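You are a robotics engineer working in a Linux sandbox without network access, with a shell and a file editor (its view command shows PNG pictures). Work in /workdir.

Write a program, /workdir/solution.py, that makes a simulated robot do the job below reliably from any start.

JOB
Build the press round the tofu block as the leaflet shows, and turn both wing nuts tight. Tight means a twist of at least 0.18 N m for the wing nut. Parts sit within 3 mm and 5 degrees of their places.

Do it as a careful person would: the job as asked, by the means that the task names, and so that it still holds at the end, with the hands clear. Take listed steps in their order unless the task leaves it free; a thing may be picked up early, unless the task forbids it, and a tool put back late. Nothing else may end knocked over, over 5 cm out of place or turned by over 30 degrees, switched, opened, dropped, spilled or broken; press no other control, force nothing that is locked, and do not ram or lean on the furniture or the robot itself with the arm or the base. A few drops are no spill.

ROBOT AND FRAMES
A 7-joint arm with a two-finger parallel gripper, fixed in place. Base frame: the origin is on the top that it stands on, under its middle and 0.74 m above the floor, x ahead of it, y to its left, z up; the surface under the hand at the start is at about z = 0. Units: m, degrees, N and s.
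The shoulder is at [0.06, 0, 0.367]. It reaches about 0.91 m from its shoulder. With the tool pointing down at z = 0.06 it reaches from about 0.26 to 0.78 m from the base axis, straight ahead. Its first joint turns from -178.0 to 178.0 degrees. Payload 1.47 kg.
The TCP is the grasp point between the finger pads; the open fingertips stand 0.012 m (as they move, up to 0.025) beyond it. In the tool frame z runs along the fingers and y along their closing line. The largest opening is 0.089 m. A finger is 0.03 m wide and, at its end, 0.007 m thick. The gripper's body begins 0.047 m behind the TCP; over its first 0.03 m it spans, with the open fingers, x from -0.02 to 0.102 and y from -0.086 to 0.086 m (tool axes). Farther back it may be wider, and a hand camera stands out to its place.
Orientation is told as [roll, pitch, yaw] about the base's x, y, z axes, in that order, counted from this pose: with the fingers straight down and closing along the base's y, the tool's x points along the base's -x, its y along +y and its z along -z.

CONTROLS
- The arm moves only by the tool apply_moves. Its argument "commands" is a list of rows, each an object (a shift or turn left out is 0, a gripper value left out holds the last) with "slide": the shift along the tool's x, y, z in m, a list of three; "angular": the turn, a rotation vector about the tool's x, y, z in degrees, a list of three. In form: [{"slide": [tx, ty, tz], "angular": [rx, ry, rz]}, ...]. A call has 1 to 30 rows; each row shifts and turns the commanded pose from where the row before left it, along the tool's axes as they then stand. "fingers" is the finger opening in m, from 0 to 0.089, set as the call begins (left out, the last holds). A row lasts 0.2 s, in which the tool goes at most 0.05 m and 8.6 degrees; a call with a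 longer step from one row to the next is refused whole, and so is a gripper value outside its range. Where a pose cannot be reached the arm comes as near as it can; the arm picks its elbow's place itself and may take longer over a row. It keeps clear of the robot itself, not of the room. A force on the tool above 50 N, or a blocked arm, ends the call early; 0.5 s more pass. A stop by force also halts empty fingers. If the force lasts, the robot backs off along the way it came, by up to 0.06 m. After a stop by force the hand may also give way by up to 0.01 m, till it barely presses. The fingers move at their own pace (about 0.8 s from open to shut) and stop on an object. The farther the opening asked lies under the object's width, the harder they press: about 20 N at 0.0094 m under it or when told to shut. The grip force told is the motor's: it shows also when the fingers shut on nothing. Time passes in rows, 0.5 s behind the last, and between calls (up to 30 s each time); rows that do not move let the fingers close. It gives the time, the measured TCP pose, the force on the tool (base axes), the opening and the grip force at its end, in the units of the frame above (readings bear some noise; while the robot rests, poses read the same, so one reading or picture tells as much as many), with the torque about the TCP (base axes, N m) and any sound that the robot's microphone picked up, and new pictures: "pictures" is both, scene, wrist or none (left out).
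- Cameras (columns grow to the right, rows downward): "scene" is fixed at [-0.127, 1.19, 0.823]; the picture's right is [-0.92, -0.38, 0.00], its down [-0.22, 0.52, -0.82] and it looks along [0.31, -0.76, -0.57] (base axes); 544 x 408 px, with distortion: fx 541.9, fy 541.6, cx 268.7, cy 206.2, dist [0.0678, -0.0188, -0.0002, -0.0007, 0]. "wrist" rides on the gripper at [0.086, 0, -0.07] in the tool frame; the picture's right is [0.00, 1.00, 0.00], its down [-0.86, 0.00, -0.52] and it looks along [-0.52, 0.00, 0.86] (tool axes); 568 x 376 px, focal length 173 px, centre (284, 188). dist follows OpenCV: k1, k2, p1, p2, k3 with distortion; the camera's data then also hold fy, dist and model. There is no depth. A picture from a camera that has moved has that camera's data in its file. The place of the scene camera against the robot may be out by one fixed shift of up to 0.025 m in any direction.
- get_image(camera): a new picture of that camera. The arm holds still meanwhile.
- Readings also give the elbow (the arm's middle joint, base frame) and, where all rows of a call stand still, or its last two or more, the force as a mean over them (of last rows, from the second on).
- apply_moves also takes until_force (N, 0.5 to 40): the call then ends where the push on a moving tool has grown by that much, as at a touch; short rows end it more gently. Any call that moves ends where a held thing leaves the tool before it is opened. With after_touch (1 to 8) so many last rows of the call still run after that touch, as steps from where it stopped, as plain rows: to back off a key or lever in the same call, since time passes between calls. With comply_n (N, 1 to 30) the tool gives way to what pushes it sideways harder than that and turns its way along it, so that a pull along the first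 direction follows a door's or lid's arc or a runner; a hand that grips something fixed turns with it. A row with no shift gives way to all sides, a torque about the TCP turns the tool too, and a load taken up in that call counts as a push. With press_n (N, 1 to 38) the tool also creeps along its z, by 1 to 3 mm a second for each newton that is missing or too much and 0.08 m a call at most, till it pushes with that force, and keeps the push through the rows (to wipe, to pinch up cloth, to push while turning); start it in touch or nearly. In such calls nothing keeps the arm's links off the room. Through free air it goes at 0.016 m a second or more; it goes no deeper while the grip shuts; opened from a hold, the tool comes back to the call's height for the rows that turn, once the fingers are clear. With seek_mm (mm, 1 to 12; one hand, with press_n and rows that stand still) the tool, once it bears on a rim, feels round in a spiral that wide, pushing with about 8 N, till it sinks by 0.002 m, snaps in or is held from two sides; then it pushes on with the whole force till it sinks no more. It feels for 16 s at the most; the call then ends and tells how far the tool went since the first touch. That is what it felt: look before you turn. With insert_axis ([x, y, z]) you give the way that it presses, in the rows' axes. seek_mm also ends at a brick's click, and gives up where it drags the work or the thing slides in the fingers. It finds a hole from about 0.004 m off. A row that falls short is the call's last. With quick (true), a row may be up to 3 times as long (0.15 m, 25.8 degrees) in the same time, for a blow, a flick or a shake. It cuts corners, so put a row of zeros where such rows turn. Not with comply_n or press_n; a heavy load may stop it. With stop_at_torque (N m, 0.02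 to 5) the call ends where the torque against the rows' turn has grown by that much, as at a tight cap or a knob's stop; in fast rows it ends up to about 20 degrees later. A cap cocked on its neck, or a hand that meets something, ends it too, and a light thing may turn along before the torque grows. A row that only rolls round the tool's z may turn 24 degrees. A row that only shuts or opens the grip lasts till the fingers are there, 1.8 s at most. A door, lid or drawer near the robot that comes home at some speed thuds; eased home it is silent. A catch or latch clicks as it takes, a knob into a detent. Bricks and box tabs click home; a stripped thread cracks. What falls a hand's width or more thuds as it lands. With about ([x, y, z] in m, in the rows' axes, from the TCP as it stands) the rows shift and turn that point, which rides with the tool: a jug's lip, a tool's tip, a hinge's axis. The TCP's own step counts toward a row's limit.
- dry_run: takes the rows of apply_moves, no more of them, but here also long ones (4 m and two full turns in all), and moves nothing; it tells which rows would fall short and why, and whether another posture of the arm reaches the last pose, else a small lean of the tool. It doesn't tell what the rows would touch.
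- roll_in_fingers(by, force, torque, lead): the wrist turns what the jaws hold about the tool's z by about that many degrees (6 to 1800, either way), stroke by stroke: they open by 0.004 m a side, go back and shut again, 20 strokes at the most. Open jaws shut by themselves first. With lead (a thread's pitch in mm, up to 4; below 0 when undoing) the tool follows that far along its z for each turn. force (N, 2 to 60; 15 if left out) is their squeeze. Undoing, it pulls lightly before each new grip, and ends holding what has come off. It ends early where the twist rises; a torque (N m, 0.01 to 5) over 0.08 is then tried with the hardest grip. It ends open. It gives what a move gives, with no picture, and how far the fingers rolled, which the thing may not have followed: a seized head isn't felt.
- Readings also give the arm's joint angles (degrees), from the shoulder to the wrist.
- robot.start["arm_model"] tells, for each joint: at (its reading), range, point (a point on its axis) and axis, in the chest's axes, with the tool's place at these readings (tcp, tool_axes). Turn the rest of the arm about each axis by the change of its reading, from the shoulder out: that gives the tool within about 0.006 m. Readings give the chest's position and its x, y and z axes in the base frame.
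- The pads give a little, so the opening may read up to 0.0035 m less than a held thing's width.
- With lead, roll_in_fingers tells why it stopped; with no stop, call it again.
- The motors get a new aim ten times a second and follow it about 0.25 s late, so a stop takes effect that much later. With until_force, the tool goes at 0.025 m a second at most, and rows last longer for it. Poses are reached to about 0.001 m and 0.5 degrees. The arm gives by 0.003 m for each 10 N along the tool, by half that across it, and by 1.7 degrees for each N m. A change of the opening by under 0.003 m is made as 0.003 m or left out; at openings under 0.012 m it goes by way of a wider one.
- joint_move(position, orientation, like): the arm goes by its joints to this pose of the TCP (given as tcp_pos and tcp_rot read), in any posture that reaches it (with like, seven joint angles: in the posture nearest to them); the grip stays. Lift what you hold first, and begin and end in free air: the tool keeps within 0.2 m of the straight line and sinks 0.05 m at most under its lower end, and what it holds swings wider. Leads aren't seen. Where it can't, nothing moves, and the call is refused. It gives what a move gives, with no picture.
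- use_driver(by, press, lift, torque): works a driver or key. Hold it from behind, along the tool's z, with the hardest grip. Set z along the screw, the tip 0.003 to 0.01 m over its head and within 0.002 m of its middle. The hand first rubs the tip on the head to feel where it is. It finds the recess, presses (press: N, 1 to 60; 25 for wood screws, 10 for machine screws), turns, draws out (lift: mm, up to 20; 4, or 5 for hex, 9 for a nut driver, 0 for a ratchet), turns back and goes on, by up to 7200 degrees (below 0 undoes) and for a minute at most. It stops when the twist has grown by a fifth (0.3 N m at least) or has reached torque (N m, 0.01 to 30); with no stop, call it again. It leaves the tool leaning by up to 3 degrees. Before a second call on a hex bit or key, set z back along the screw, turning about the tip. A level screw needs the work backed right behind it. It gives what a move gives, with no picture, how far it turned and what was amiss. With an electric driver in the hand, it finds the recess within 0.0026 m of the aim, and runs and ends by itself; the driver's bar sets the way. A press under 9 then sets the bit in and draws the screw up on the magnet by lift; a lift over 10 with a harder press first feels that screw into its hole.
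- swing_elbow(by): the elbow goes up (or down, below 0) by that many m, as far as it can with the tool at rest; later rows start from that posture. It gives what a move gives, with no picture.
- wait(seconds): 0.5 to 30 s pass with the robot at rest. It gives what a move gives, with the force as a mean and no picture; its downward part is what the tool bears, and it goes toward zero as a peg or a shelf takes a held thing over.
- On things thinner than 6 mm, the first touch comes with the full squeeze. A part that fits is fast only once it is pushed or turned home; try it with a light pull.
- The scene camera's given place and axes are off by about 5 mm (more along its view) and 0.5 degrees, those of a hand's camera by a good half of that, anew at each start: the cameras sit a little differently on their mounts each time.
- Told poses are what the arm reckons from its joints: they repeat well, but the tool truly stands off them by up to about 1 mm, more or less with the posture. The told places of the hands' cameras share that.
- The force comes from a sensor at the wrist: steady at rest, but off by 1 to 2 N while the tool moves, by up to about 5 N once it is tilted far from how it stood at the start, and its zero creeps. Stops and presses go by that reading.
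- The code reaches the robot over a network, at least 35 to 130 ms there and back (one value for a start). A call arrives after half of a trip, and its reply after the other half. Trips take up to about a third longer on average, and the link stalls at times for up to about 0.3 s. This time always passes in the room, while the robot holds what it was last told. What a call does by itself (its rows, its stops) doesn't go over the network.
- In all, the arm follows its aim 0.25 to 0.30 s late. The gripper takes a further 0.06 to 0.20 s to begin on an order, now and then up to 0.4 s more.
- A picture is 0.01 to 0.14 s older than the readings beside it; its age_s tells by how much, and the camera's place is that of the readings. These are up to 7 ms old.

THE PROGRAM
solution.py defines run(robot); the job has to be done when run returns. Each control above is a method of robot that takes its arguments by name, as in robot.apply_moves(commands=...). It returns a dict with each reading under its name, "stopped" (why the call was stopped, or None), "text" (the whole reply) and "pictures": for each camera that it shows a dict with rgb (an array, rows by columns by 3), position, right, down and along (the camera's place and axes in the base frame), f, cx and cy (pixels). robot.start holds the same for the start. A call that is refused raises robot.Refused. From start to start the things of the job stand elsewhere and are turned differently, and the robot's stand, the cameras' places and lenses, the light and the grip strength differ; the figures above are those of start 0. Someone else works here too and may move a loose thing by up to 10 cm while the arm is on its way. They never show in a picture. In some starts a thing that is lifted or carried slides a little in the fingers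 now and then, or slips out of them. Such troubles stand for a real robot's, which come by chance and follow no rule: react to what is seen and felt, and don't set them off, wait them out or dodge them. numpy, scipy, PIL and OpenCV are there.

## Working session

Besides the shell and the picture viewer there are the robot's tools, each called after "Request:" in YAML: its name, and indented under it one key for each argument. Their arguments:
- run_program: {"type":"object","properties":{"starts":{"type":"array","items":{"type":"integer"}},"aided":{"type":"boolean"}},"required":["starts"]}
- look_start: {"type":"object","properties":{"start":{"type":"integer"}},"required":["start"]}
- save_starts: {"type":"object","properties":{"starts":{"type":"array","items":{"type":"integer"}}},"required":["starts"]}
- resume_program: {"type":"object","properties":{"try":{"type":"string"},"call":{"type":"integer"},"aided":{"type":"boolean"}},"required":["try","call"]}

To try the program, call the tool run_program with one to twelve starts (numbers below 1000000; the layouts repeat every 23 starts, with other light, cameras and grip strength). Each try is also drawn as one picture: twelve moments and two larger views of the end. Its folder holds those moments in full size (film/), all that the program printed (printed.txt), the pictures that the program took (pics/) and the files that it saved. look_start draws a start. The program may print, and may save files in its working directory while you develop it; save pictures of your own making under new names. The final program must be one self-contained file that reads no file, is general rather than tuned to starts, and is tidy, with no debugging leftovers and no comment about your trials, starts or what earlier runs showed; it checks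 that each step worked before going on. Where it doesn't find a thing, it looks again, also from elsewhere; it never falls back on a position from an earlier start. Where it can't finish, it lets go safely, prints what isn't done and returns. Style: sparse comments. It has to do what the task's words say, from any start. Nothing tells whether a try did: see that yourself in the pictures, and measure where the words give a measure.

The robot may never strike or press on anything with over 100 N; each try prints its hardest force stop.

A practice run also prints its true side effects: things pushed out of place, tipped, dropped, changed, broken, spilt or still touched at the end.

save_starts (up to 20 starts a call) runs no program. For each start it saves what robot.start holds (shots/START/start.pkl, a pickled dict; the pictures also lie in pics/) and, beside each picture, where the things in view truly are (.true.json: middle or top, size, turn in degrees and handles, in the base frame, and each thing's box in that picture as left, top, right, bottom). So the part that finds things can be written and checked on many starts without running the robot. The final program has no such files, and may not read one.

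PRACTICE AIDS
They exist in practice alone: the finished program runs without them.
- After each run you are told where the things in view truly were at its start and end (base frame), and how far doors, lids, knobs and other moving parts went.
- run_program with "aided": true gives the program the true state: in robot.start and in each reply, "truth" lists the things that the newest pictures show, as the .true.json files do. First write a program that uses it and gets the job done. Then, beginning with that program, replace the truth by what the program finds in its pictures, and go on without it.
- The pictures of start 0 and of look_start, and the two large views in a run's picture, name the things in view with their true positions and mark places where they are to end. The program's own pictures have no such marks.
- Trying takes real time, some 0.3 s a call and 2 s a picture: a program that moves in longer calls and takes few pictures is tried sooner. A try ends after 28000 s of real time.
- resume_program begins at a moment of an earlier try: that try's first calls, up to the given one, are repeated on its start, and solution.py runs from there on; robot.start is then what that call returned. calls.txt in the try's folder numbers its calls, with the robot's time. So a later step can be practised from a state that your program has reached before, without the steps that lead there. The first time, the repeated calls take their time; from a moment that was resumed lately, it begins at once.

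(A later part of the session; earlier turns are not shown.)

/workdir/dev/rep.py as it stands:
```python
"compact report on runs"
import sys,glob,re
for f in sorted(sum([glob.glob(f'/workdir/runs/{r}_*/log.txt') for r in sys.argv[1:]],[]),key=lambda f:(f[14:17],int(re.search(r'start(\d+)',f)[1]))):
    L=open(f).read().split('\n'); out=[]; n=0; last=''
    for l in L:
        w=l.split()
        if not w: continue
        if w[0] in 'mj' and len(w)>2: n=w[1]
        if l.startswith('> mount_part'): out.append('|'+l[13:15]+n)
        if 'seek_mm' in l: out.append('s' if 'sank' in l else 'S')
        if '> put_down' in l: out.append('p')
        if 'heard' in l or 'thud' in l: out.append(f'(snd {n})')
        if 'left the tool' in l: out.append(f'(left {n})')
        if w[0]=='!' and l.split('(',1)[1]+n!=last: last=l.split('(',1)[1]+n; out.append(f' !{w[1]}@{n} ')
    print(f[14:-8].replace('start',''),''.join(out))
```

Request:
run_program:
  starts: [0,1,2,3,4,6,7,9]
  aided: true

```text
start 0: the program ran to its end; ended at 522 s after 285 calls; force stops 0; side effects: none; picture: runs/025_start0/film.png
truly, at the start (base frame, m): tofu press base middle [0.254, 0.185, 0.07], turned 84.0 degrees; tofu block middle [0.218, -0.055, 0.028], turned -90.0 degrees; long mould side middle [0.192, 0.482, 0.041], turned -87.0 degrees; short mould side middle [0.342, 0.49, 0.037], turned -87.0 degrees; black collar middle [0.384, -0.044, 0.016], turned 7.0 degrees; long mould side middle [0.267, 0.486, 0.041], turned -87.0 degrees; short mould side middle [0.417, 0.493, 0.037], turned -87.0 degrees; black collar middle [0.277, -0.143, 0.016], turned -113.0 degrees; press lid middle [0.218, -0.2, 0.03], turned -90.0 degrees; press bar middle [0.484, -0.184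, 0.015], turned 96.0 degrees; wing nut middle [0.278, -0.285, 0.019], turned -115.0 degrees; wing nut middle [0.303, -0.21, 0.019], turned 61.0 degrees; green board middle [0.306, 0.508, 0.011], turned -87.0 degrees; tofu press leaflet middle [0.592, 0.196, 0.133], turned -90.0 degrees
truly, at the end (base frame, m): tofu press base middle [0.254, 0.185, 0.07], turned 84.0 degrees; tofu block middle [0.254, 0.185, 0.046], turned 84.0 degrees; long mould side middle [0.218, 0.189, 0.051], turned 84.0 degrees; short mould side middle [0.259, 0.237, 0.055], turned 174.0 degrees; black collar middle [0.384, -0.044, 0.016], turned 7.0 degrees; long mould side middle [0.29, 0.182, 0.051], turned -96.0 degrees; short mould side middle [0.504, 0.419, 0.011], turned -137.0 degrees; black collar middle [0.277, -0.143, 0.016], turned -113.0 degrees; press lid middle [0.218, -0.2, 0.03], turned -90.0 degrees; press bar middle [0.484, -0.184, 0.015], turned 96.0 degrees; wing nut middle [0.279, -0.282, 0.019], turned -115.0 degrees; wing nut middle [0.304, -0.207, 0.019], turned 61.0 degrees; tofu press leaflet middle [0.604, 0.177, 0.133], turned -90.0 degrees; green board middle [0.306, 0.508, 0.011], turned -87.0 degrees
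Trying again: the tofu isn't in the fingers.
Trying again: the arm stopped on its way (the held thing left the tool; the commanded pose is now the measured one).
Trying again: the fingers met something on their way down to the short side.
Trying again: the short side isn't in the fingers.
Trying again: the short side isn't in the fingers.
Trying again: the short side can't be gripped where it lies.
Trying again: the short side can't be gripped where it lies.
Trying again: the short side can't be gripped where it lies.
Trying again: the short side can't be gripped where it lies.
Trying again: the short side can't be gripped where it lies.
Trying again: the short side can't be gripped where it lies.
Stopped: the short side couldn't be fitted. Not done: short side, lid, bar, collar, collar, wing nut, wing nut.
cpu 76 pics 79 clock 522.2

start 1: the program ran to its end; ended at 255 s after 146 calls; force stops 0; side effects: none; picture: runs/025_start1/film.png
truly, at the start (base frame, m): tofu press base middle [0.339, 0.232, 0.07], turned -92.0 degrees; tofu block middle [0.204, 0.001, 0.028], turned -94.0 degrees; long mould side middle [0.189, 0.511, 0.041], turned -89.0 degrees; short mould side middle [0.339, 0.514, 0.037], turned -89.0 degrees; black collar middle [0.316, 0.069, 0.016], turned 144.0 degrees; long mould side middle [0.264, 0.513, 0.041], turned -89.0 degrees; short mould side middle [0.414, 0.515, 0.037], turned -89.0 degrees; black collar middle [0.438, -0.158, 0.016], turned -163.0 degrees; press lid middle [0.193, -0.144, 0.03], turned -94.0 degrees; press bar middle [0.392, -0.088, 0.018], turned -94.0 degrees; wing nut middle [0.271, -0.008, 0.019], turned -97.0 degrees; wing nut middle [0.33, -0.042, 0.019], turned -44.0 degrees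; tofu press leaflet middle [0.599, 0.266, 0.133], turned -90.0 degrees; teal board middle [0.293, -0.081, 0.005], turned -94.0 degrees
truly, at the end (base frame, m): tofu press base middle [0.339, 0.232, 0.07], turned -92.0 degrees; tofu block middle [0.204, 0.001, 0.028], turned -94.0 degrees; long mould side middle [0.189, 0.511, 0.041], turned -89.0 degrees; short mould side middle [0.339, 0.514, 0.037], turned -89.0 degrees; black collar middle [0.316, 0.069, 0.016], turned 144.0 degrees; long mould side middle [0.264, 0.513, 0.041], turned -89.0 degrees; short mould side middle [0.414, 0.515, 0.037], turned -89.0 degrees; black collar middle [0.438, -0.158, 0.016], turned -163.0 degrees; press lid middle [0.193, -0.144, 0.03], turned -94.0 degrees; press bar middle [0.392, -0.088, 0.018], turned -94.0 degrees; wing nut middle [0.271, -0.008, 0.019], turned -97.0 degrees; wing nut middle [0.33, -0.042, 0.019], turned -44.0 degrees; teal board middle [0.293, -0.081, 0.005], turned -94.0 degrees
Trying again: the fingers met something on their way down to the tofu.
Trying again: the fingers met something on their way down to the tofu.
Trying again: the arm can't go there (it found no way there; nothing moved).
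Trying again: the arm can't go there (it found no way there; nothing moved).
Trying again: the arm can't go there (it found no way there; nothing moved).
Trying again: the arm can't go there (it found no way there; nothing moved).
Trying again: the arm can't go there (it found no way there; nothing moved).
Trying again: the arm can't go there (it found no way there; nothing moved).
Trying again: the arm can't go there (it found no way there; nothing moved).
Trying again: the arm can't go there (it found no way there; nothing moved).
Stopped: the tofu couldn't be fitted. Not done: tofu, long side, long side, short side, short side, lid, bar, collar, collar, wing nut, wing nut.
cpu 64 pics 39 clock 254.6

start 2: the program ran to its end; ended at 349 s after 196 calls; force stops 0; side effects: none; picture: runs/025_start2/film.png
truly, at the start (base frame, m): tofu press base middle [0.518, 0.019, 0.07], turned -135.0 degrees; tofu block middle [0.264, -0.031, 0.028], turned 27.0 degrees; long mould side middle [0.613, 0.345, 0.041], turned -138.0 degrees; short mould side middle [0.713, 0.233, 0.037], turned -138.0 degrees; black collar middle [0.384, -0.086, 0.016], turned 144.0 degrees; long mould side middle [0.663, 0.289, 0.041], turned -138.0 degrees; short mould side middle [0.763, 0.177, 0.037], turned -138.0 degrees; black collar middle [0.407, -0.252, 0.011], turned 51.0 degrees; press lid middle [0.123, -0.186, 0.03], turned -102.0 degrees; press bar middle [0.327, -0.222, 0.018], turned -137.0 degrees; wing nut middle [0.256, -0.152, 0.019], turned -72.0 degrees; wing nut middle [0.163, -0.3, 0.009], turned -84.0 degrees; tofu press leaflet middle [0.663, -0.182, 0.133], turned -134.0 degrees; teal board middle [0.259, -0.148, 0.005], turned -137.0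 degrees
truly, at the end (base frame, m): tofu press base middle [0.518, 0.015, 0.07], turned -137.0 degrees; tofu block middle [0.519, 0.016, 0.046], turned -136.0 degrees; long mould side middle [0.493, 0.041, 0.051], turned -136.0 degrees; short mould side middle [0.556, 0.051, 0.055], turned 134.0 degrees; black collar middle [0.384, -0.086, 0.016], turned 144.0 degrees; long mould side middle [0.543, -0.011, 0.051], turned -136.0 degrees; short mould side middle [0.48, -0.021, 0.055], turned 134.0 degrees; black collar middle [0.407, -0.252, 0.011], turned 51.0 degrees; press lid middle [0.123, -0.186, 0.03], turned -102.0 degrees; press bar middle [0.327, -0.222, 0.018], turned -137.0 degrees; wing nut middle [0.255, -0.15, 0.019], turned -72.0 degrees; wing nut middle [0.163, -0.3, 0.009], turned -83.0 degrees; teal board middle [0.259, -0.148, 0.005], turned -137.0 degrees
Trying again: the arm stopped on its way (the held thing left the tool; the commanded pose is now the measured one).
Trying again: the arm can't go there (it found no way there; nothing moved).
Stopped: the arm can't go there (it found no way there; nothing moved). Not done: lid, bar, collar, collar, wing nut, wing nut.
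cpu 33 pics 52 clock 349.2

start 3: the program ran to its end; ended at 1305 s after 648 calls; force stops 0; side effects: none; picture: runs/025_start3/film.png
truly, at the start (base frame, m): tofu press base middle [0.294, 0.321, 0.07], turned -93.0 degrees; tofu block middle [0.241, 0.132, 0.028], turned -156.0 degrees; long mould side middle [0.192, 0.624, 0.041], turned -92.0 degrees; short mould side middle [0.342, 0.62, 0.037], turned -92.0 degrees; black collar middle [0.342, 0.113, 0.016], turned -54.0 degrees; long mould side middle [0.267, 0.622, 0.041], turned -92.0 degrees; short mould side middle [0.417, 0.617, 0.037], turned -92.0 degrees; black collar middle [0.291, -0.034, 0.016], turned -22.0 degrees; press lid middle [0.223, -0.02, 0.03], turned -92.0 degrees; press bar middle [0.484, -0.022, 0.016], turned 105.0 degrees; wing nut middle [0.38, -0.045, 0.019], turned -45.0 degrees; wing nut middle [0.342, -0.16, 0.009], turned -170.0 degrees
truly, at the end (base frame, m): tofu press base middle [0.295, 0.322, 0.07], turned -93.0 degrees; long mould side middle [0.259, 0.324, 0.051], turned -93.0 degrees; short mould side middle [0.297, 0.374, 0.055], turned 177.0 degrees; black collar middle [0.291, 0.224, 0.126], turned 48.0 degrees; long mould side middle [0.331, 0.32, 0.051], turned -93.0 degrees; short mould side middle [0.292, 0.271, 0.055], turned 177.0 degrees; black collar middle [0.3, 0.42, 0.126], turned -114.0 degrees; press lid middle [0.295, 0.323, 0.084], turned 87.0 degrees; press bar middle [0.294, 0.321, 0.112], turned 87.0 degrees; wing nut middle [0.299, 0.42, 0.143], turned -86.0 degrees; wing nut middle [0.29, 0.224, 0.143], turned 79.0 degrees; teal board middle [0.313, 0.02, 0.005], turned -90.0 degrees; tofu press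 leaflet middle [0.588, 0.33, 0.133], turned -90.0 degrees
Trying again: the arm stopped on its way (the held thing left the tool; the commanded pose is now the measured one).
Trying again: the tofu isn't in the fingers.
Trying again: the bar didn't go in.
The press is built and both wing nuts are tight.
cpu 76 pics 111 clock 1305.1

start 4: the program ran to its end; ended at 314 s after 196 calls; force stops 0; side effects: none; picture: runs/025_start4/film.png
truly, at the start (base frame, m): tofu press base middle [0.321, 0.295, 0.07], turned -12.0 degrees; tofu block middle [0.214, 0.067, 0.028], turned -91.0 degrees; long mould side middle [0.194, 0.571, 0.041], turned -89.0 degrees; short mould side middle [0.344, 0.575, 0.037], turned -89.0 degrees; black collar middle [0.292, 0.127, 0.016], turned 63.0 degrees; long mould side middle [0.269, 0.573, 0.041], turned -89.0 degrees; short mould side middle [0.419, 0.576, 0.037], turned -89.0 degrees; black collar middle [0.272, 0.015, 0.016], turned 148.0 degrees; press lid middle [0.211, -0.078, 0.03], turned -91.0 degrees; press bar middle [0.458, -0.088, 0.018], turned 14.0 degrees; wing nut middle [0.481, -0.002, 0.009], turned -97.0 degrees; wing nut middle [0.344, -0.183, 0.009], turned 69.0 degrees; tofu press leaflet middle [0.602, 0.272, 0.133], turned -90.0 degrees; green board middle [0.308, 0.594, 0.011], turned -89.0 degrees; teal board middle [0.307, -0.01, 0.005], turned -91.0 degrees
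truly, at the end (base frame, m): tofu press base middle [0.321, 0.295, 0.07], turned -12.0 degrees; tofu block middle [0.321, 0.295, 0.046], turned 167.0 degrees; long mould side middle [0.313, 0.26, 0.051], turned -13.0 degrees; short mould side middle [0.371, 0.283, 0.055], turned -103.0 degrees; black collar middle [0.292, 0.127, 0.016], turned 63.0 degrees; long mould side middle [0.328, 0.33, 0.051], turned 167.0 degrees; short mould side middle [0.27, 0.306, 0.055], turned -103.0 degrees; black collar middle [0.272, 0.015, 0.016], turned 148.0 degrees; press lid middle [0.211, -0.078, 0.03], turned -91.0 degrees; press bar middle [0.458, -0.088, 0.018], turned 14.0 degrees; wing nut middle [0.481, -0.002, 0.009], turned -97.0 degrees; wing nut middle [0.344, -0.183, 0.009], turned 69.0 degrees; teal board middle [0.307, -0.01, 0.005], turned -91.0 degrees
Trying again: the arm can't go there (it found no way there; nothing moved).
Stopped: the arm can't go there (it found no way there; nothing moved). Not done: lid, bar, collar, collar, wing nut, wing nut.
cpu 30 pics 46 clock 314.0

start 6: the program ran to its end; ended at 318 s after 186 calls; force stops 0; side effects: none; picture: runs/025_start6/film.png
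truly, at the start (base frame, m): tofu press base middle [0.306, 0.286, 0.07], turned -18.0 degrees; tofu block middle [0.226, 0.061, 0.028], turned -104.0 degrees; long mould side middle [0.191, 0.585, 0.041], turned -92.0 degrees; short mould side middle [0.341, 0.581, 0.037], turned -92.0 degrees; black collar middle [0.372, 0.064, 0.016], turned 171.0 degrees; long mould side middle [0.266, 0.583, 0.041], turned -92.0 degrees; short mould side middle [0.416, 0.579, 0.037], turned -92.0 degrees; black collar middle [0.283, -0.074, 0.016], turned -88.0 degrees; press lid middle [0.218, -0.1, 0.03], turned -90.0 degrees; press bar middle [0.413, -0.03, 0.018], turned -90.0 degrees; wing nut middle [0.365, -0.037, 0.019], turned -132.0 degrees; wing nut middle [0.331, -0.185, 0.019], turned -141.0 degrees; green board middle [0.306, 0.602, 0.011], turned -92.0 degrees
truly, at the end (base frame, m): tofu press base middle [0.306, 0.286, 0.07], turned -18.0 degrees; tofu block middle [0.306, 0.284, 0.046], turned -18.0 degrees; long mould side middle [0.295, 0.251, 0.051], turned -18.0 degrees; short mould side middle [0.356, 0.27, 0.055], turned -108.0 degrees; black collar middle [0.372, 0.064, 0.016], turned 171.0 degrees; long mould side middle [0.317, 0.32, 0.051], turned 162.0 degrees; short mould side middle [0.257, 0.302, 0.055], turned 72.0 degrees; black collar middle [0.283, -0.074, 0.016], turned -88.0 degrees; press lid middle [0.218, -0.1, 0.03], turned -90.0 degrees; press bar middle [0.413, -0.03, 0.018], turned -90.0 degrees; wing nut middle [0.366, -0.035, 0.019], turned -132.0 degrees; wing nut middle [0.334, -0.184, 0.019], turned -141.0 degrees; teal board middle [0.313, -0.03, 0.005], turned -90.0 degrees; tofu press leaflet middle [0.601, 0.302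, 0.133], turned -89.0 degrees
Trying again: the arm can't go there (it found no way there; nothing moved).
Stopped: the arm can't go there (it found no way there; nothing moved). Not done: lid, bar, collar, collar, wing nut, wing nut.
cpu 28 pics 45 clock 317.7

start 7: the program ran to its end; ended at 906 s after 469 calls; force stops 0; side effects: none; picture: runs/025_start7/film.png
truly, at the start (base frame, m): tofu press base middle [0.338, -0.217, 0.07], turned -90.0 degrees; tofu block middle [0.191, -0.418, 0.028], turned 18.0 degrees; long mould side middle [0.196, 0.067, 0.041], turned -91.0 degrees; short mould side middle [0.346, 0.065, 0.037], turned -91.0 degrees; black collar middle [0.285, -0.397, 0.016], turned -106.0 degrees; long mould side middle [0.271, 0.066, 0.041], turned -91.0 degrees; short mould side middle [0.421, 0.064, 0.037], turned -91.0 degrees; black collar middle [0.271, -0.694, 0.016], turned -63.0 degrees; press lid middle [0.213, -0.549, 0.03], turned -35.0 degrees; press bar middle [0.448, -0.552, 0.018], turned 16.0 degrees; wing nut middle [0.297, -0.466, 0.019], turned 93.0 degrees; wing nut middle [0.32, -0.68, 0.019], turned 17.0 degrees; green board middle [0.311, 0.086, 0.011], turned -91.0 degrees; tofu press leaflet middle [0.588, -0.22, 0.133], turned -90.0 degrees
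truly, at the end (base frame, m): tofu press base middle [0.338, -0.216, 0.07], turned -90.0 degrees; long mould side middle [0.302, -0.215, 0.051], turned -90.0 degrees; short mould side middle [0.338, -0.268, 0.055], turned 180.0 degrees; long mould side middle [0.374, -0.216, 0.051], turned -90.0 degrees; short mould side middle [0.338, -0.163, 0.055], turned 180.0 degrees; black collar middle [0.339, -0.119, 0.126], turned 162.0 degrees; press bar middle [0.338, -0.217, 0.112], turned -90.0 degrees; wing nut middle [0.325, -0.72, 0.009], turned 7.0 degrees; teal board middle [0.281, -0.543, 0.005], turned -81.0 degrees
Trying again: the wing nut isn't in the fingers.
Trying again: the wing nut can't be gripped where it lies.
Trying again: the wing nut can't be gripped where it lies.
Trying again: the wing nut can't be gripped where it lies.
Trying again: the wing nut can't be gripped where it lies.
Trying again: the wing nut can't be gripped where it lies.
Trying again: the wing nut can't be gripped where it lies.
Trying again: the wing nut can't be gripped where it lies.
Trying again: the wing nut can't be gripped where it lies.
Trying again: the wing nut can't be gripped where it lies.
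Stopped: the wing nut couldn't be fitted. Not done: wing nut.
cpu 61 pics 103 clock 905.5

start 9: the program ran to its end; ended at 473 s after 289 calls; force stops 0; side effects: none; picture: runs/025_start9/film.png
truly, at the start (base frame, m): tofu press base middle [0.283, 0.301, 0.07], turned -106.0 degrees; tofu block middle [0.227, 0.089, 0.028], turned 175.0 degrees; long mould side middle [0.199, 0.601, 0.041], turned -90.0 degrees; short mould side middle [0.349, 0.601, 0.037], turned -90.0 degrees; black collar middle [0.367, 0.104, 0.016], turned 176.0 degrees; long mould side middle [0.274, 0.601, 0.041], turned -90.0 degrees; short mould side middle [0.424, 0.601, 0.037], turned -90.0 degrees; black collar middle [0.268, -0.064, 0.016], turned 9.0 degrees; press lid middle [0.21, -0.121, 0.03], turned -87.0 degrees; press bar middle [0.435, -0.058, 0.018], turned 132.0 degrees; wing nut middle [0.314, -0.087, 0.021], turned -87.0 degrees; wing nut middle [0.411, -0.201, 0.019], turned 103.0 degrees; tofu press leaflet middle [0.595, 0.31, 0.133], turned -92.0 degrees
truly, at the end (base frame, m): tofu press base middle [0.283, 0.301, 0.07], turned -106.0 degrees; tofu block middle [0.283, 0.301, 0.046], turned 74.0 degrees; long mould side middle [0.199, 0.601, 0.041], turned -90.0 degrees; short mould side middle [0.352, 0.602, 0.037], turned -90.0 degrees; black collar middle [0.367, 0.104, 0.016], turned 176.0 degrees; long mould side middle [0.408, 0.25, 0.005], turned -107.0 degrees; short mould side middle [0.424, 0.601, 0.037], turned -90.0 degrees; black collar middle [0.268, -0.064, 0.016], turned 9.0 degrees; press lid middle [0.21, -0.121, 0.03], turned -87.0 degrees; press bar middle [0.435, -0.058, 0.018], turned 132.0 degrees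; wing nut middle [0.314, -0.087, 0.021], turned -87.0 degrees; wing nut middle [0.411, -0.198, 0.019], turned 103.0 degrees; tofu press leaflet middle [0.595, 0.31, 0.133], turned -92.0 degrees; teal board middle [0.302, -0.047, 0.005], turned -87.0 degrees; green board middle [0.314, 0.621, 0.011], turned -90.0 degrees
Trying again: the tofu isn't in the fingers.
Trying again: the arm stopped on its way (the held thing left the tool; the commanded pose is now the measured one).
Trying again: the fingers met something on their way down to the long side.
Stopped: the long side couldn't be fitted. Not done: long side, long side, short side, short side, lid, bar, collar, collar, wing nut, wing nut.
cpu 53 pics 70 clock 472.9
```

```bash
cd /workdir; python3 dev/rep.py 025
```

```text
025_0 |to36p !inspect_grip@76 |lo110|lo134s|sh157|sh182(snd 196)(left 196)(left 196) !travel@196 (left 196) !take@210 (left 227) !inspect_grip@227 (left 245) !inspect_grip@245  !approach@253  !approach@258  !approach@263  !approach@268  !approach@273  !approach@278  !mount_part@283 
025_1 |to36 !take@44  !take@59  !travel@66  !travel@72  !travel@78  !travel@84  !travel@90  !travel@96  !travel@102  !travel@108  !mount_part@112 
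025_2 |to36|lo61|lo85S|sh114|sh138(snd 152)(left 152)(left 152) !travel@152 (left 152)|li182 !travel@186  !travel@188 
025_3 |to36(snd 53)(left 53)(left 53) !travel@53 (left 53)(left 74)(left 80) !inspect_grip@81 (left 98)|lo113s|lo136s|sh159|sh184s|li214|ba241SSSSS !insert@272 ps|co310|co333|wi357p|wi492p
025_4 |to36|lo66|lo90|sh114|sh139|li169 !travel@174  !travel@179 
025_6 |to36(left 47)(left 48)|lo61|lo90s|sh113S|sh142|li167 !travel@170  !travel@172 
025_7 |to36|lo61|lo85|sh112|sh137|li162|ba186S|co210|co234|wi260p(left 284)|wi398 !inspect_grip@410  !approach@418  !approach@423  !approach@428  !approach@433  !approach@438  !approach@443  !approach@448  !approach@453  !approach@458  !mount_part@463 
025_9 |to36(left 46)(left 48)(left 49)(left 50)(left 52) !inspect_grip@55 |lo91(snd 105)(left 105)(left 105) !travel@105 (left 105)ppppppp !take@260 p !mount_part@284 
```

```bash
cd /workdir; ls; ls src dev; wc -l src/*; cat src/a_geom.py src/b_parts.py
```

```text
dev
mk.sh
pics
runs
shots
solution.py
src
start0
tmp
dev:
ba.py
cal.pkl
cal1.npy
common.py
e1.py
e2.py
e3.py
e4.py
e5.py
e6.py
e7.py
e8.py
k1.py
k2.py
k3.py
k4.py
leaf.py
lg.sh
lib0.py
lib1.py
m1.py
m2.py
nuts.pkl
par.sh
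rep.py
rs.py
rv.py
sm.sh
sub.py
t1.py
t10.py
t11.py
t12.py
t13.py
t14.py
t15.py
t16.py
t17.py
t18.py
t19.py
t2.py
t20.py
t21.py
t3.py
t4.py
t5.py
t6.py
t7.py
t8.py
t9.py
trace.py
u.py
v.py
x0.py

src:
a_geom.py
b_parts.py
c_fit.py
c_gind.py
d_arm.py
e_bench.py
f_plan.py
g_eyes.py
h_build.py
  153 src/a_geom.py
  131 src/b_parts.py
  155 src/c_fit.py
   85 src/c_gind.py
  197 src/d_arm.py
  113 src/e_bench.py
  205 src/f_plan.py
  157 src/g_eyes.py
  296 src/h_build.py
 1492 total
"""Builds the tofu press in the leaflet's order and tightens both wing nuts."""
import functools
import itertools

import cv2
import numpy as np
from scipy.spatial import ConvexHull
from scipy.spatial.distance import cdist
from scipy.spatial.transform import Rotation

MM = 0.001
X, Y, Z = np.eye(3)


# ---------------------------------------------------------------- geometry

def first(pair):
    return pair[0]


def unit(v):
    return v / np.maximum(np.linalg.norm(v, axis=-1, keepdims=True), 1e-12)


def wrap(degrees):
    return (degrees + 180) % 360 - 180


def heading(v):
    return np.degrees(np.arctan2(v[1], v[0]))


def turn(axis, degrees):
    return cv2.Rodrigues(unit(np.asarray(axis, float)) * np.radians(degrees))[0]


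def angle_between(a, b):
    return np.degrees(np.arccos(np.clip(unit(a) @ unit(b), -1, 1)))


def swing(a, b):
    """The shortest rotation that takes direction a to direction b."""
    return turn(np.cross(a, b), angle_between(a, b))


class Pose:
    def __init__(self, p=(0, 0, 0), R=np.eye(3)):
        self.p, self.R = np.array(p, float), np.array(R, float)

    def __matmul__(self, other):
        return Pose(self.p + self.R @ other.p, self.R @ other.R)

    def __call__(self, points):
        return np.asarray(points) @ self.R.T + self.p

    def inv(self):
        return Pose(-self.R.T @ self.p, self.R.T)

    def shifted(self, by):
        return Pose(self.p + by, self.R)

    def at_height(self, z):
        return Pose([self.p[0], self.p[1], z], self.R)

    def turned(self, R, about):
        return Pose(about + R @ (self.p - about), R @ self.R)

    def distance(self, other):
        return np.linalg.norm(self.p - other.p)

    def angle(self, other):
        return np.degrees(np.arccos(np.clip((np.sum(self.R * other.R) - 1) / 2, -1, 1)))

    x = property(lambda self: self.R[:, 0])
    y = property(lambda self: self.R[:, 1])
    z = property(lambda self: self.R[:, 2])
    tilt = property(lambda self: angle_between(self.z, Z))


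def box(x, y, z):
    """Corners of a box. Each extent, in mm, is a (low, high) pair or a half width."""
    return np.array(list(itertools.product(*[(-e, e) if np.isscalar(e) else e for e in (x, y, z)]))) * MM


def circle(x, radius, z, corners=32):
    a = np.linspace(0, 2 * np.pi, corners + 1)
    return np.stack([x + radius * np.cos(a), radius * np.sin(a), z + 0 * a], 1) * MM


def cylinder(x, radius, low, high):
    return np.vstack([circle(x, radius, low)[1:], circle(x, radius, high)[1:]])


def rectangle(x, y, z):
    return box(x, y, (z,))[[0, 1, 3, 2, 0]]


def along(a, b, spacing):
    """Cuts a line into equal stretches. Returns their middles and the vector of one."""
    n = max(1, round(np.linalg.norm(b - a) / spacing))
    return a + (b - a) * ((np.arange(n) + 0.5) / n)[:, None], (b - a) / n


STEP, BRIGHT_LINE, DARK_LINE = 0, 1, -1


class Solid:
    """A union of convex pieces, with points along its edges and along the lines drawn on it."""

    def __init__(self, pieces, lines=(), spacing=2.5 * MM):
        hulls = [ConvexHull(piece) for piece in pieces]
        self.pieces = pieces
        self.corners = np.vstack(pieces)
        self.low, self.high = self.corners.min(0), self.corners.max(0)
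        self.planes = [np.unique(hull.equations.round(6) + 0.0, axis=0) for hull in hulls]
        rows = [row for hull in hulls for row in self._edge_rows(hull, spacing)]
        for line, kind in lines:
            for a, b in zip(line, line[1:]):
                points, stretch = along(a, b, spacing)
                rows += [(p, stretch, Z, Z, False, kind) for p in points]
        self.points, self.stretches, self.left, self.right, self.smooth, self.kind = map(np.array, zip(*rows))

    def _edge_rows(self, hull, spacing):
        for i, neighbours in enumerate(hull.neighbors):
            for k, j in enumerate(neighbours):
                left, right = hull.equations[i, :3], hull.equations[j, :3]
                if j < i or left @ right > 0.9999:
                    continue
                a, b = hull.points[np.delete(hull.simplices[i], k)]
                (points, stretch), smooth = along(a, b, spacing), left @ right > 0.9
                beyond = [left + right] if smooth else [left - 0.1 * right, right - 0.1 * left]
                free = np.all([self.distance(points + 0.2 * MM * unit(v)) > 0 for v in beyond], axis=0)
                yield from ((p, stretch, left, right, smooth, STEP) for p in points[free])

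    def distance(self, points):
        """A lower bound of each point's distance from the solid; negative inside."""
        return np.min([(points @ e[:, :3].T + e[:, 3]).max(1) for e in self.planes], axis=0)

    def hides(self, points, eye):
        hidden = np.zeros(len(points), bool)
        for e in self.planes:
            near, far = points @ e[:, :3].T + e[:, 3] + 0.03 * MM, e[:, :3] @ eye + e[:, 3]
            t = near / np.where(near == far, 1e-12, near - far)
            enter = np.where(near > 0, np.where(far > 0, 2, t), 0).max(1)
            leave = np.where((near <= 0) & (far > 0), t, 1).min(1)
            hidden |= enter < leave
        return hidden

    def edges_seen_from(self, eye):
        sight = eye - self.points
        left, right = (sight * self.left).sum(1) > 0, (sight * self.right).sum(1) > 0
        index = np.flatnonzero(~self.smooth | (left != right))
        return index[~self.hides(self.points[index], eye)]


# ---------------------------------------------------------------- the kit (mm)
# The base's origin lies on the table under its middle; the other parts' origins are their middles.

BASE_TOP, GROOVE_Y, NOTCH_X, STUD_X, STUD_TOP = 28, 36, 52, 98, 140
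SIGNS = (-1, 1)


def span(sign, a, b):
    return sign * a, sign * b


def wing(sign):
    outline = [(7, 2), (18, 9), (21, 21.5), (13.5, 22), (7, 11.5)]
    return np.array([(sign * x, y, z - 11) for x, z in outline for y in (-1.5, 1.5)]) * MM


def bores(places, radius, heights):
    return [(circle(x, radius, z, 14), STEP) for x in places for z in heights]


BASE_PRINT = ([(rectangle(43.9, 28, BASE_TOP), BRIGHT_LINE)]
              + [(box((x,), 19, (BASE_TOP,)), DARK_LINE) for x in 13.3 * np.arange(-2.5, 3)])
UPRIGHT, ON_SIDE, ON_END, UPSIDE_DOWN = np.eye(3), turn(X, 90), turn(Y, 90), turn(X, 180)


class Kind(Solid):
    """A solid with its colour (log red/green, log green/blue, log green), that colour's spread,
    and the ways it can rest: each an orientation and the turn after which it looks the same."""

    def __init__(self, name, pieces, colour, spread, rests, lines=(), spacing=2.5):
        super().__init__(pieces, lines, spacing * MM)
        self.name, self.colour, self.spread, self.rests = name, colour, spread, rests
        self.radius = np.linalg.norm(self.corners, axis=1).max()

    def surface(self):
        return np.vstack([skin(piece, self.radius / 15) for piece in self.pieces])

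    def likeness(self, colours):
        return np.exp(-(((colours - self.colour) / self.spread) ** 2).sum(-1) / 2)

    def resting(self, pose, level):
        return pose.shifted(Z * (level - pose(self.corners)[:, 2].min()))


BASE = Kind("base", [box(120, 80, (0, BASE_TOP))] + [cylinder(s * STUD_X, 7, BASE_TOP, 104) for s in SIGNS]
            + [cylinder(s * STUD_X, 3.7, 104, STUD_TOP - 0.3) for s in SIGNS],
            (0.15, 0.11, 4.55), (0.08, 0.07, 0.3), [(UPRIGHT, 180)],
            BASE_PRINT + [(rectangle(75.5, span(s, 30.5, 41.5), BASE_TOP), STEP) for s in SIGNS], 4)
TOFU = Kind("tofu", [box(43.6, 27.6, 17.7)], (0.04, 0.13, 5.5), (0.08, 0.09, 0.4), [(UPRIGHT, 180), (ON_SIDE, 180)])
LONG_SIDE = Kind("long side", [box(75, 5, (-31, 4)), box(46.5, 5, (4, 31))]
                 + [box(span(s, 57.5, 75), 5, (4, 31)) for s in SIGNS],
                 (0.26, 0.39, 4.9), (0.09, 0.1, 0.55), [(UPRIGHT, 180), (ON_SIDE, 360)])
SHORT_SIDE = Kind("short side", [box(55, 5, (0, 27)), box(30.5, 5, (-27, 0))]
                  + [box(span(s, 41.5, 55), 5, (-27, 0)) for s in SIGNS],
                  (0.46, 0.27, 4.55), (0.1, 0.11, 0.55), [(UPRIGHT, 180), (ON_SIDE, 360)])
LID = Kind("lid", [box(46, 30, (-20, -8)), box(27.3, 12.7, (-8, 19.7))],
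           (0.26, 0.37, 4.9), (0.09, 0.1, 0.55), [(UPRIGHT, 180)])
BAR = Kind("bar", [box(118, 15, 8)], (0.2, 0.15, 4.45), (0.09, 0.08, 0.3), [(UPRIGHT, 180), (ON_SIDE, 180)],
           bores((-STUD_X, STUD_X), 4.6, (-8, 8)), 3)
COLLAR = Kind("collar", [cylinder(0, 12, -6, 6)], (0.0, 0.01, 4.3), (0.07, 0.07, 0.35),
              [(UPRIGHT, 1), (ON_SIDE, 180)], bores((0,), 4.3, (-6, 6)))
NUT = Kind("wing nut", [cylinder(0, 9, -11, 2)] + [wing(s) for s in SIGNS], (0.02, 0.04, 5.2), (0.07, 0.07, 0.55),
           [(UPRIGHT, 180)] + [(ON_SIDE @ turn(Z, roll), 360) for roll in (-21, 0, 21)] + [(turn(X, 127), 360)],
           bores((0,), 4, (-11, 2)), 1.8)
RACK, BOARD = (Kind("board", [box(159.5, 159.5, (0, 10))], colour, (0.08, 0.08, 0.6), [(UPRIGHT, 90)], spacing=8)
               for colour in [(-0.16, 0.2, 4.95), (-0.22, 0.03, 4.85)])
RACK_SLOTS = list(zip([LONG_SIDE, LONG_SIDE, SHORT_SIDE, SHORT_SIDE], [(20, y, 10) for y in (-115, -40, 35, 110)]))
HOLDERS = Solid([box(kind.high[0] / MM + 5, 10, (0, 12)) + np.array(at) * MM for kind, at in RACK_SLOTS], spacing=0.1)
LEAFLET = Kind("leaflet", [np.vstack([box(210, 97, (0,)), box(210, (85, 97), (265,))])],
               (0.04, 0.06, 5.55), (0.1, 0.1, 0.25), [(UPRIGHT, 360)], spacing=10)
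ROBOT_STAND = Solid([box(137, (-130, 215), (75, 100)), cylinder(0, 128, 0, 75), box((10, 110), 50, (100, 430)),
                     box((-135, -75), (140, 200), (100, 900))], spacing=0.1)


def seat(x, y, z, yaw=0):
    return Pose(np.array([x, y, z]) * MM, turn(Z, yaw))


# The parts' places on the base, in the leaflet's order.
SEATS = {TOFU: [seat(0, 0, 46)],
         LONG_SIDE: [seat(0, s * GROOVE_Y, 51) for s in SIGNS],
         SHORT_SIDE: [seat(s * NOTCH_X, 0, 55, 90) for s in SIGNS],
         LID: [seat(0, 0, 84)],
         BAR: [seat(0, 0, 112)],
         COLLAR: [seat(s * STUD_X, 0, 126) for s in SIGNS],
         NUT: [seat(s * STUD_X, 0, 143) for s in SIGNS]}


# ---------------------------------------------------------------- the hand (mm, tool frame)

def fingertip(opening):
    """How far the fingers reach beyond the TCP, in m."""
    return np.sqrt(0.055 ** 2 - (opening / 2 - 0.009) ** 2) - 0.030


def finger_pieces(opening):
    y, z = opening / 2 / MM, fingertip(opening) / MM
    knuckle = np.arctan2(z + 30, y - 9) - np.radians(29)
    outlines = [(15, [(y, z), (y + 7, z), (y + 7, z - 44), (y, z - 44)]),
                (10, [(y + 7, z - 10), (y + 13, z - 14), (y + 18, z - 46), (y + 4, z - 46)]),
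                (15, [(y + 4, z - 42), (y + 11, z - 39), (y + 18, z - 44), (27, -80), (13, -72)]),
                (10, [(y + 15, z - 41), (y + 32, z - 57), (y + 26, z - 68), (y + 4, z - 53)]),
                (9, [(y + 30, z - 55), (35 + 57 * np.cos(knuckle), -91 + 57 * np.sin(knuckle)), (40, -98),
                     (y + 20, z - 65)])]
    return [np.array([(x, sign * a, b) for a, b in outline for x in (-half, half)]) * MM
            for half, outline in outlines for sign in SIGNS]


def skin(piece, spacing):
    """Points all over a convex piece."""
    points = []
    for corners in piece[ConvexHull(piece).simplices]:
        n = int(np.ptp(corners, axis=0).max() / spacing * 1.5) + 1
        points += [np.array([i, j, n - i - j]) @ corners / n for i in range(n + 1) for j in range(n + 1 - i)]
    points = np.array(points)
    return np.vstack([piece, points[np.unique((points / spacing).round(), axis=0, return_index=True)[1]]])


HOUSING = np.vstack([skin(np.vstack([box(29, 30, (-47,)), box(33, 53, (-72,)), box(41, 55, (-160,))]), 10 * MM),
                     skin(box((-63, -36), 20, (-128, -82)), 10 * MM),
                     skin(box((72, 112), 17, (-108, -63)), 8 * MM),
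                     skin(box((35, 100), 15, (-135, -92)), 12 * MM),
                     skin(cylinder(0, 52, -340, -160)[::4], 25 * MM)])


@functools.cache
def finger_skin(opening_mm):
    return np.vstack([skin(piece, 5 * MM) for piece in finger_pieces(opening_mm * MM)])
```

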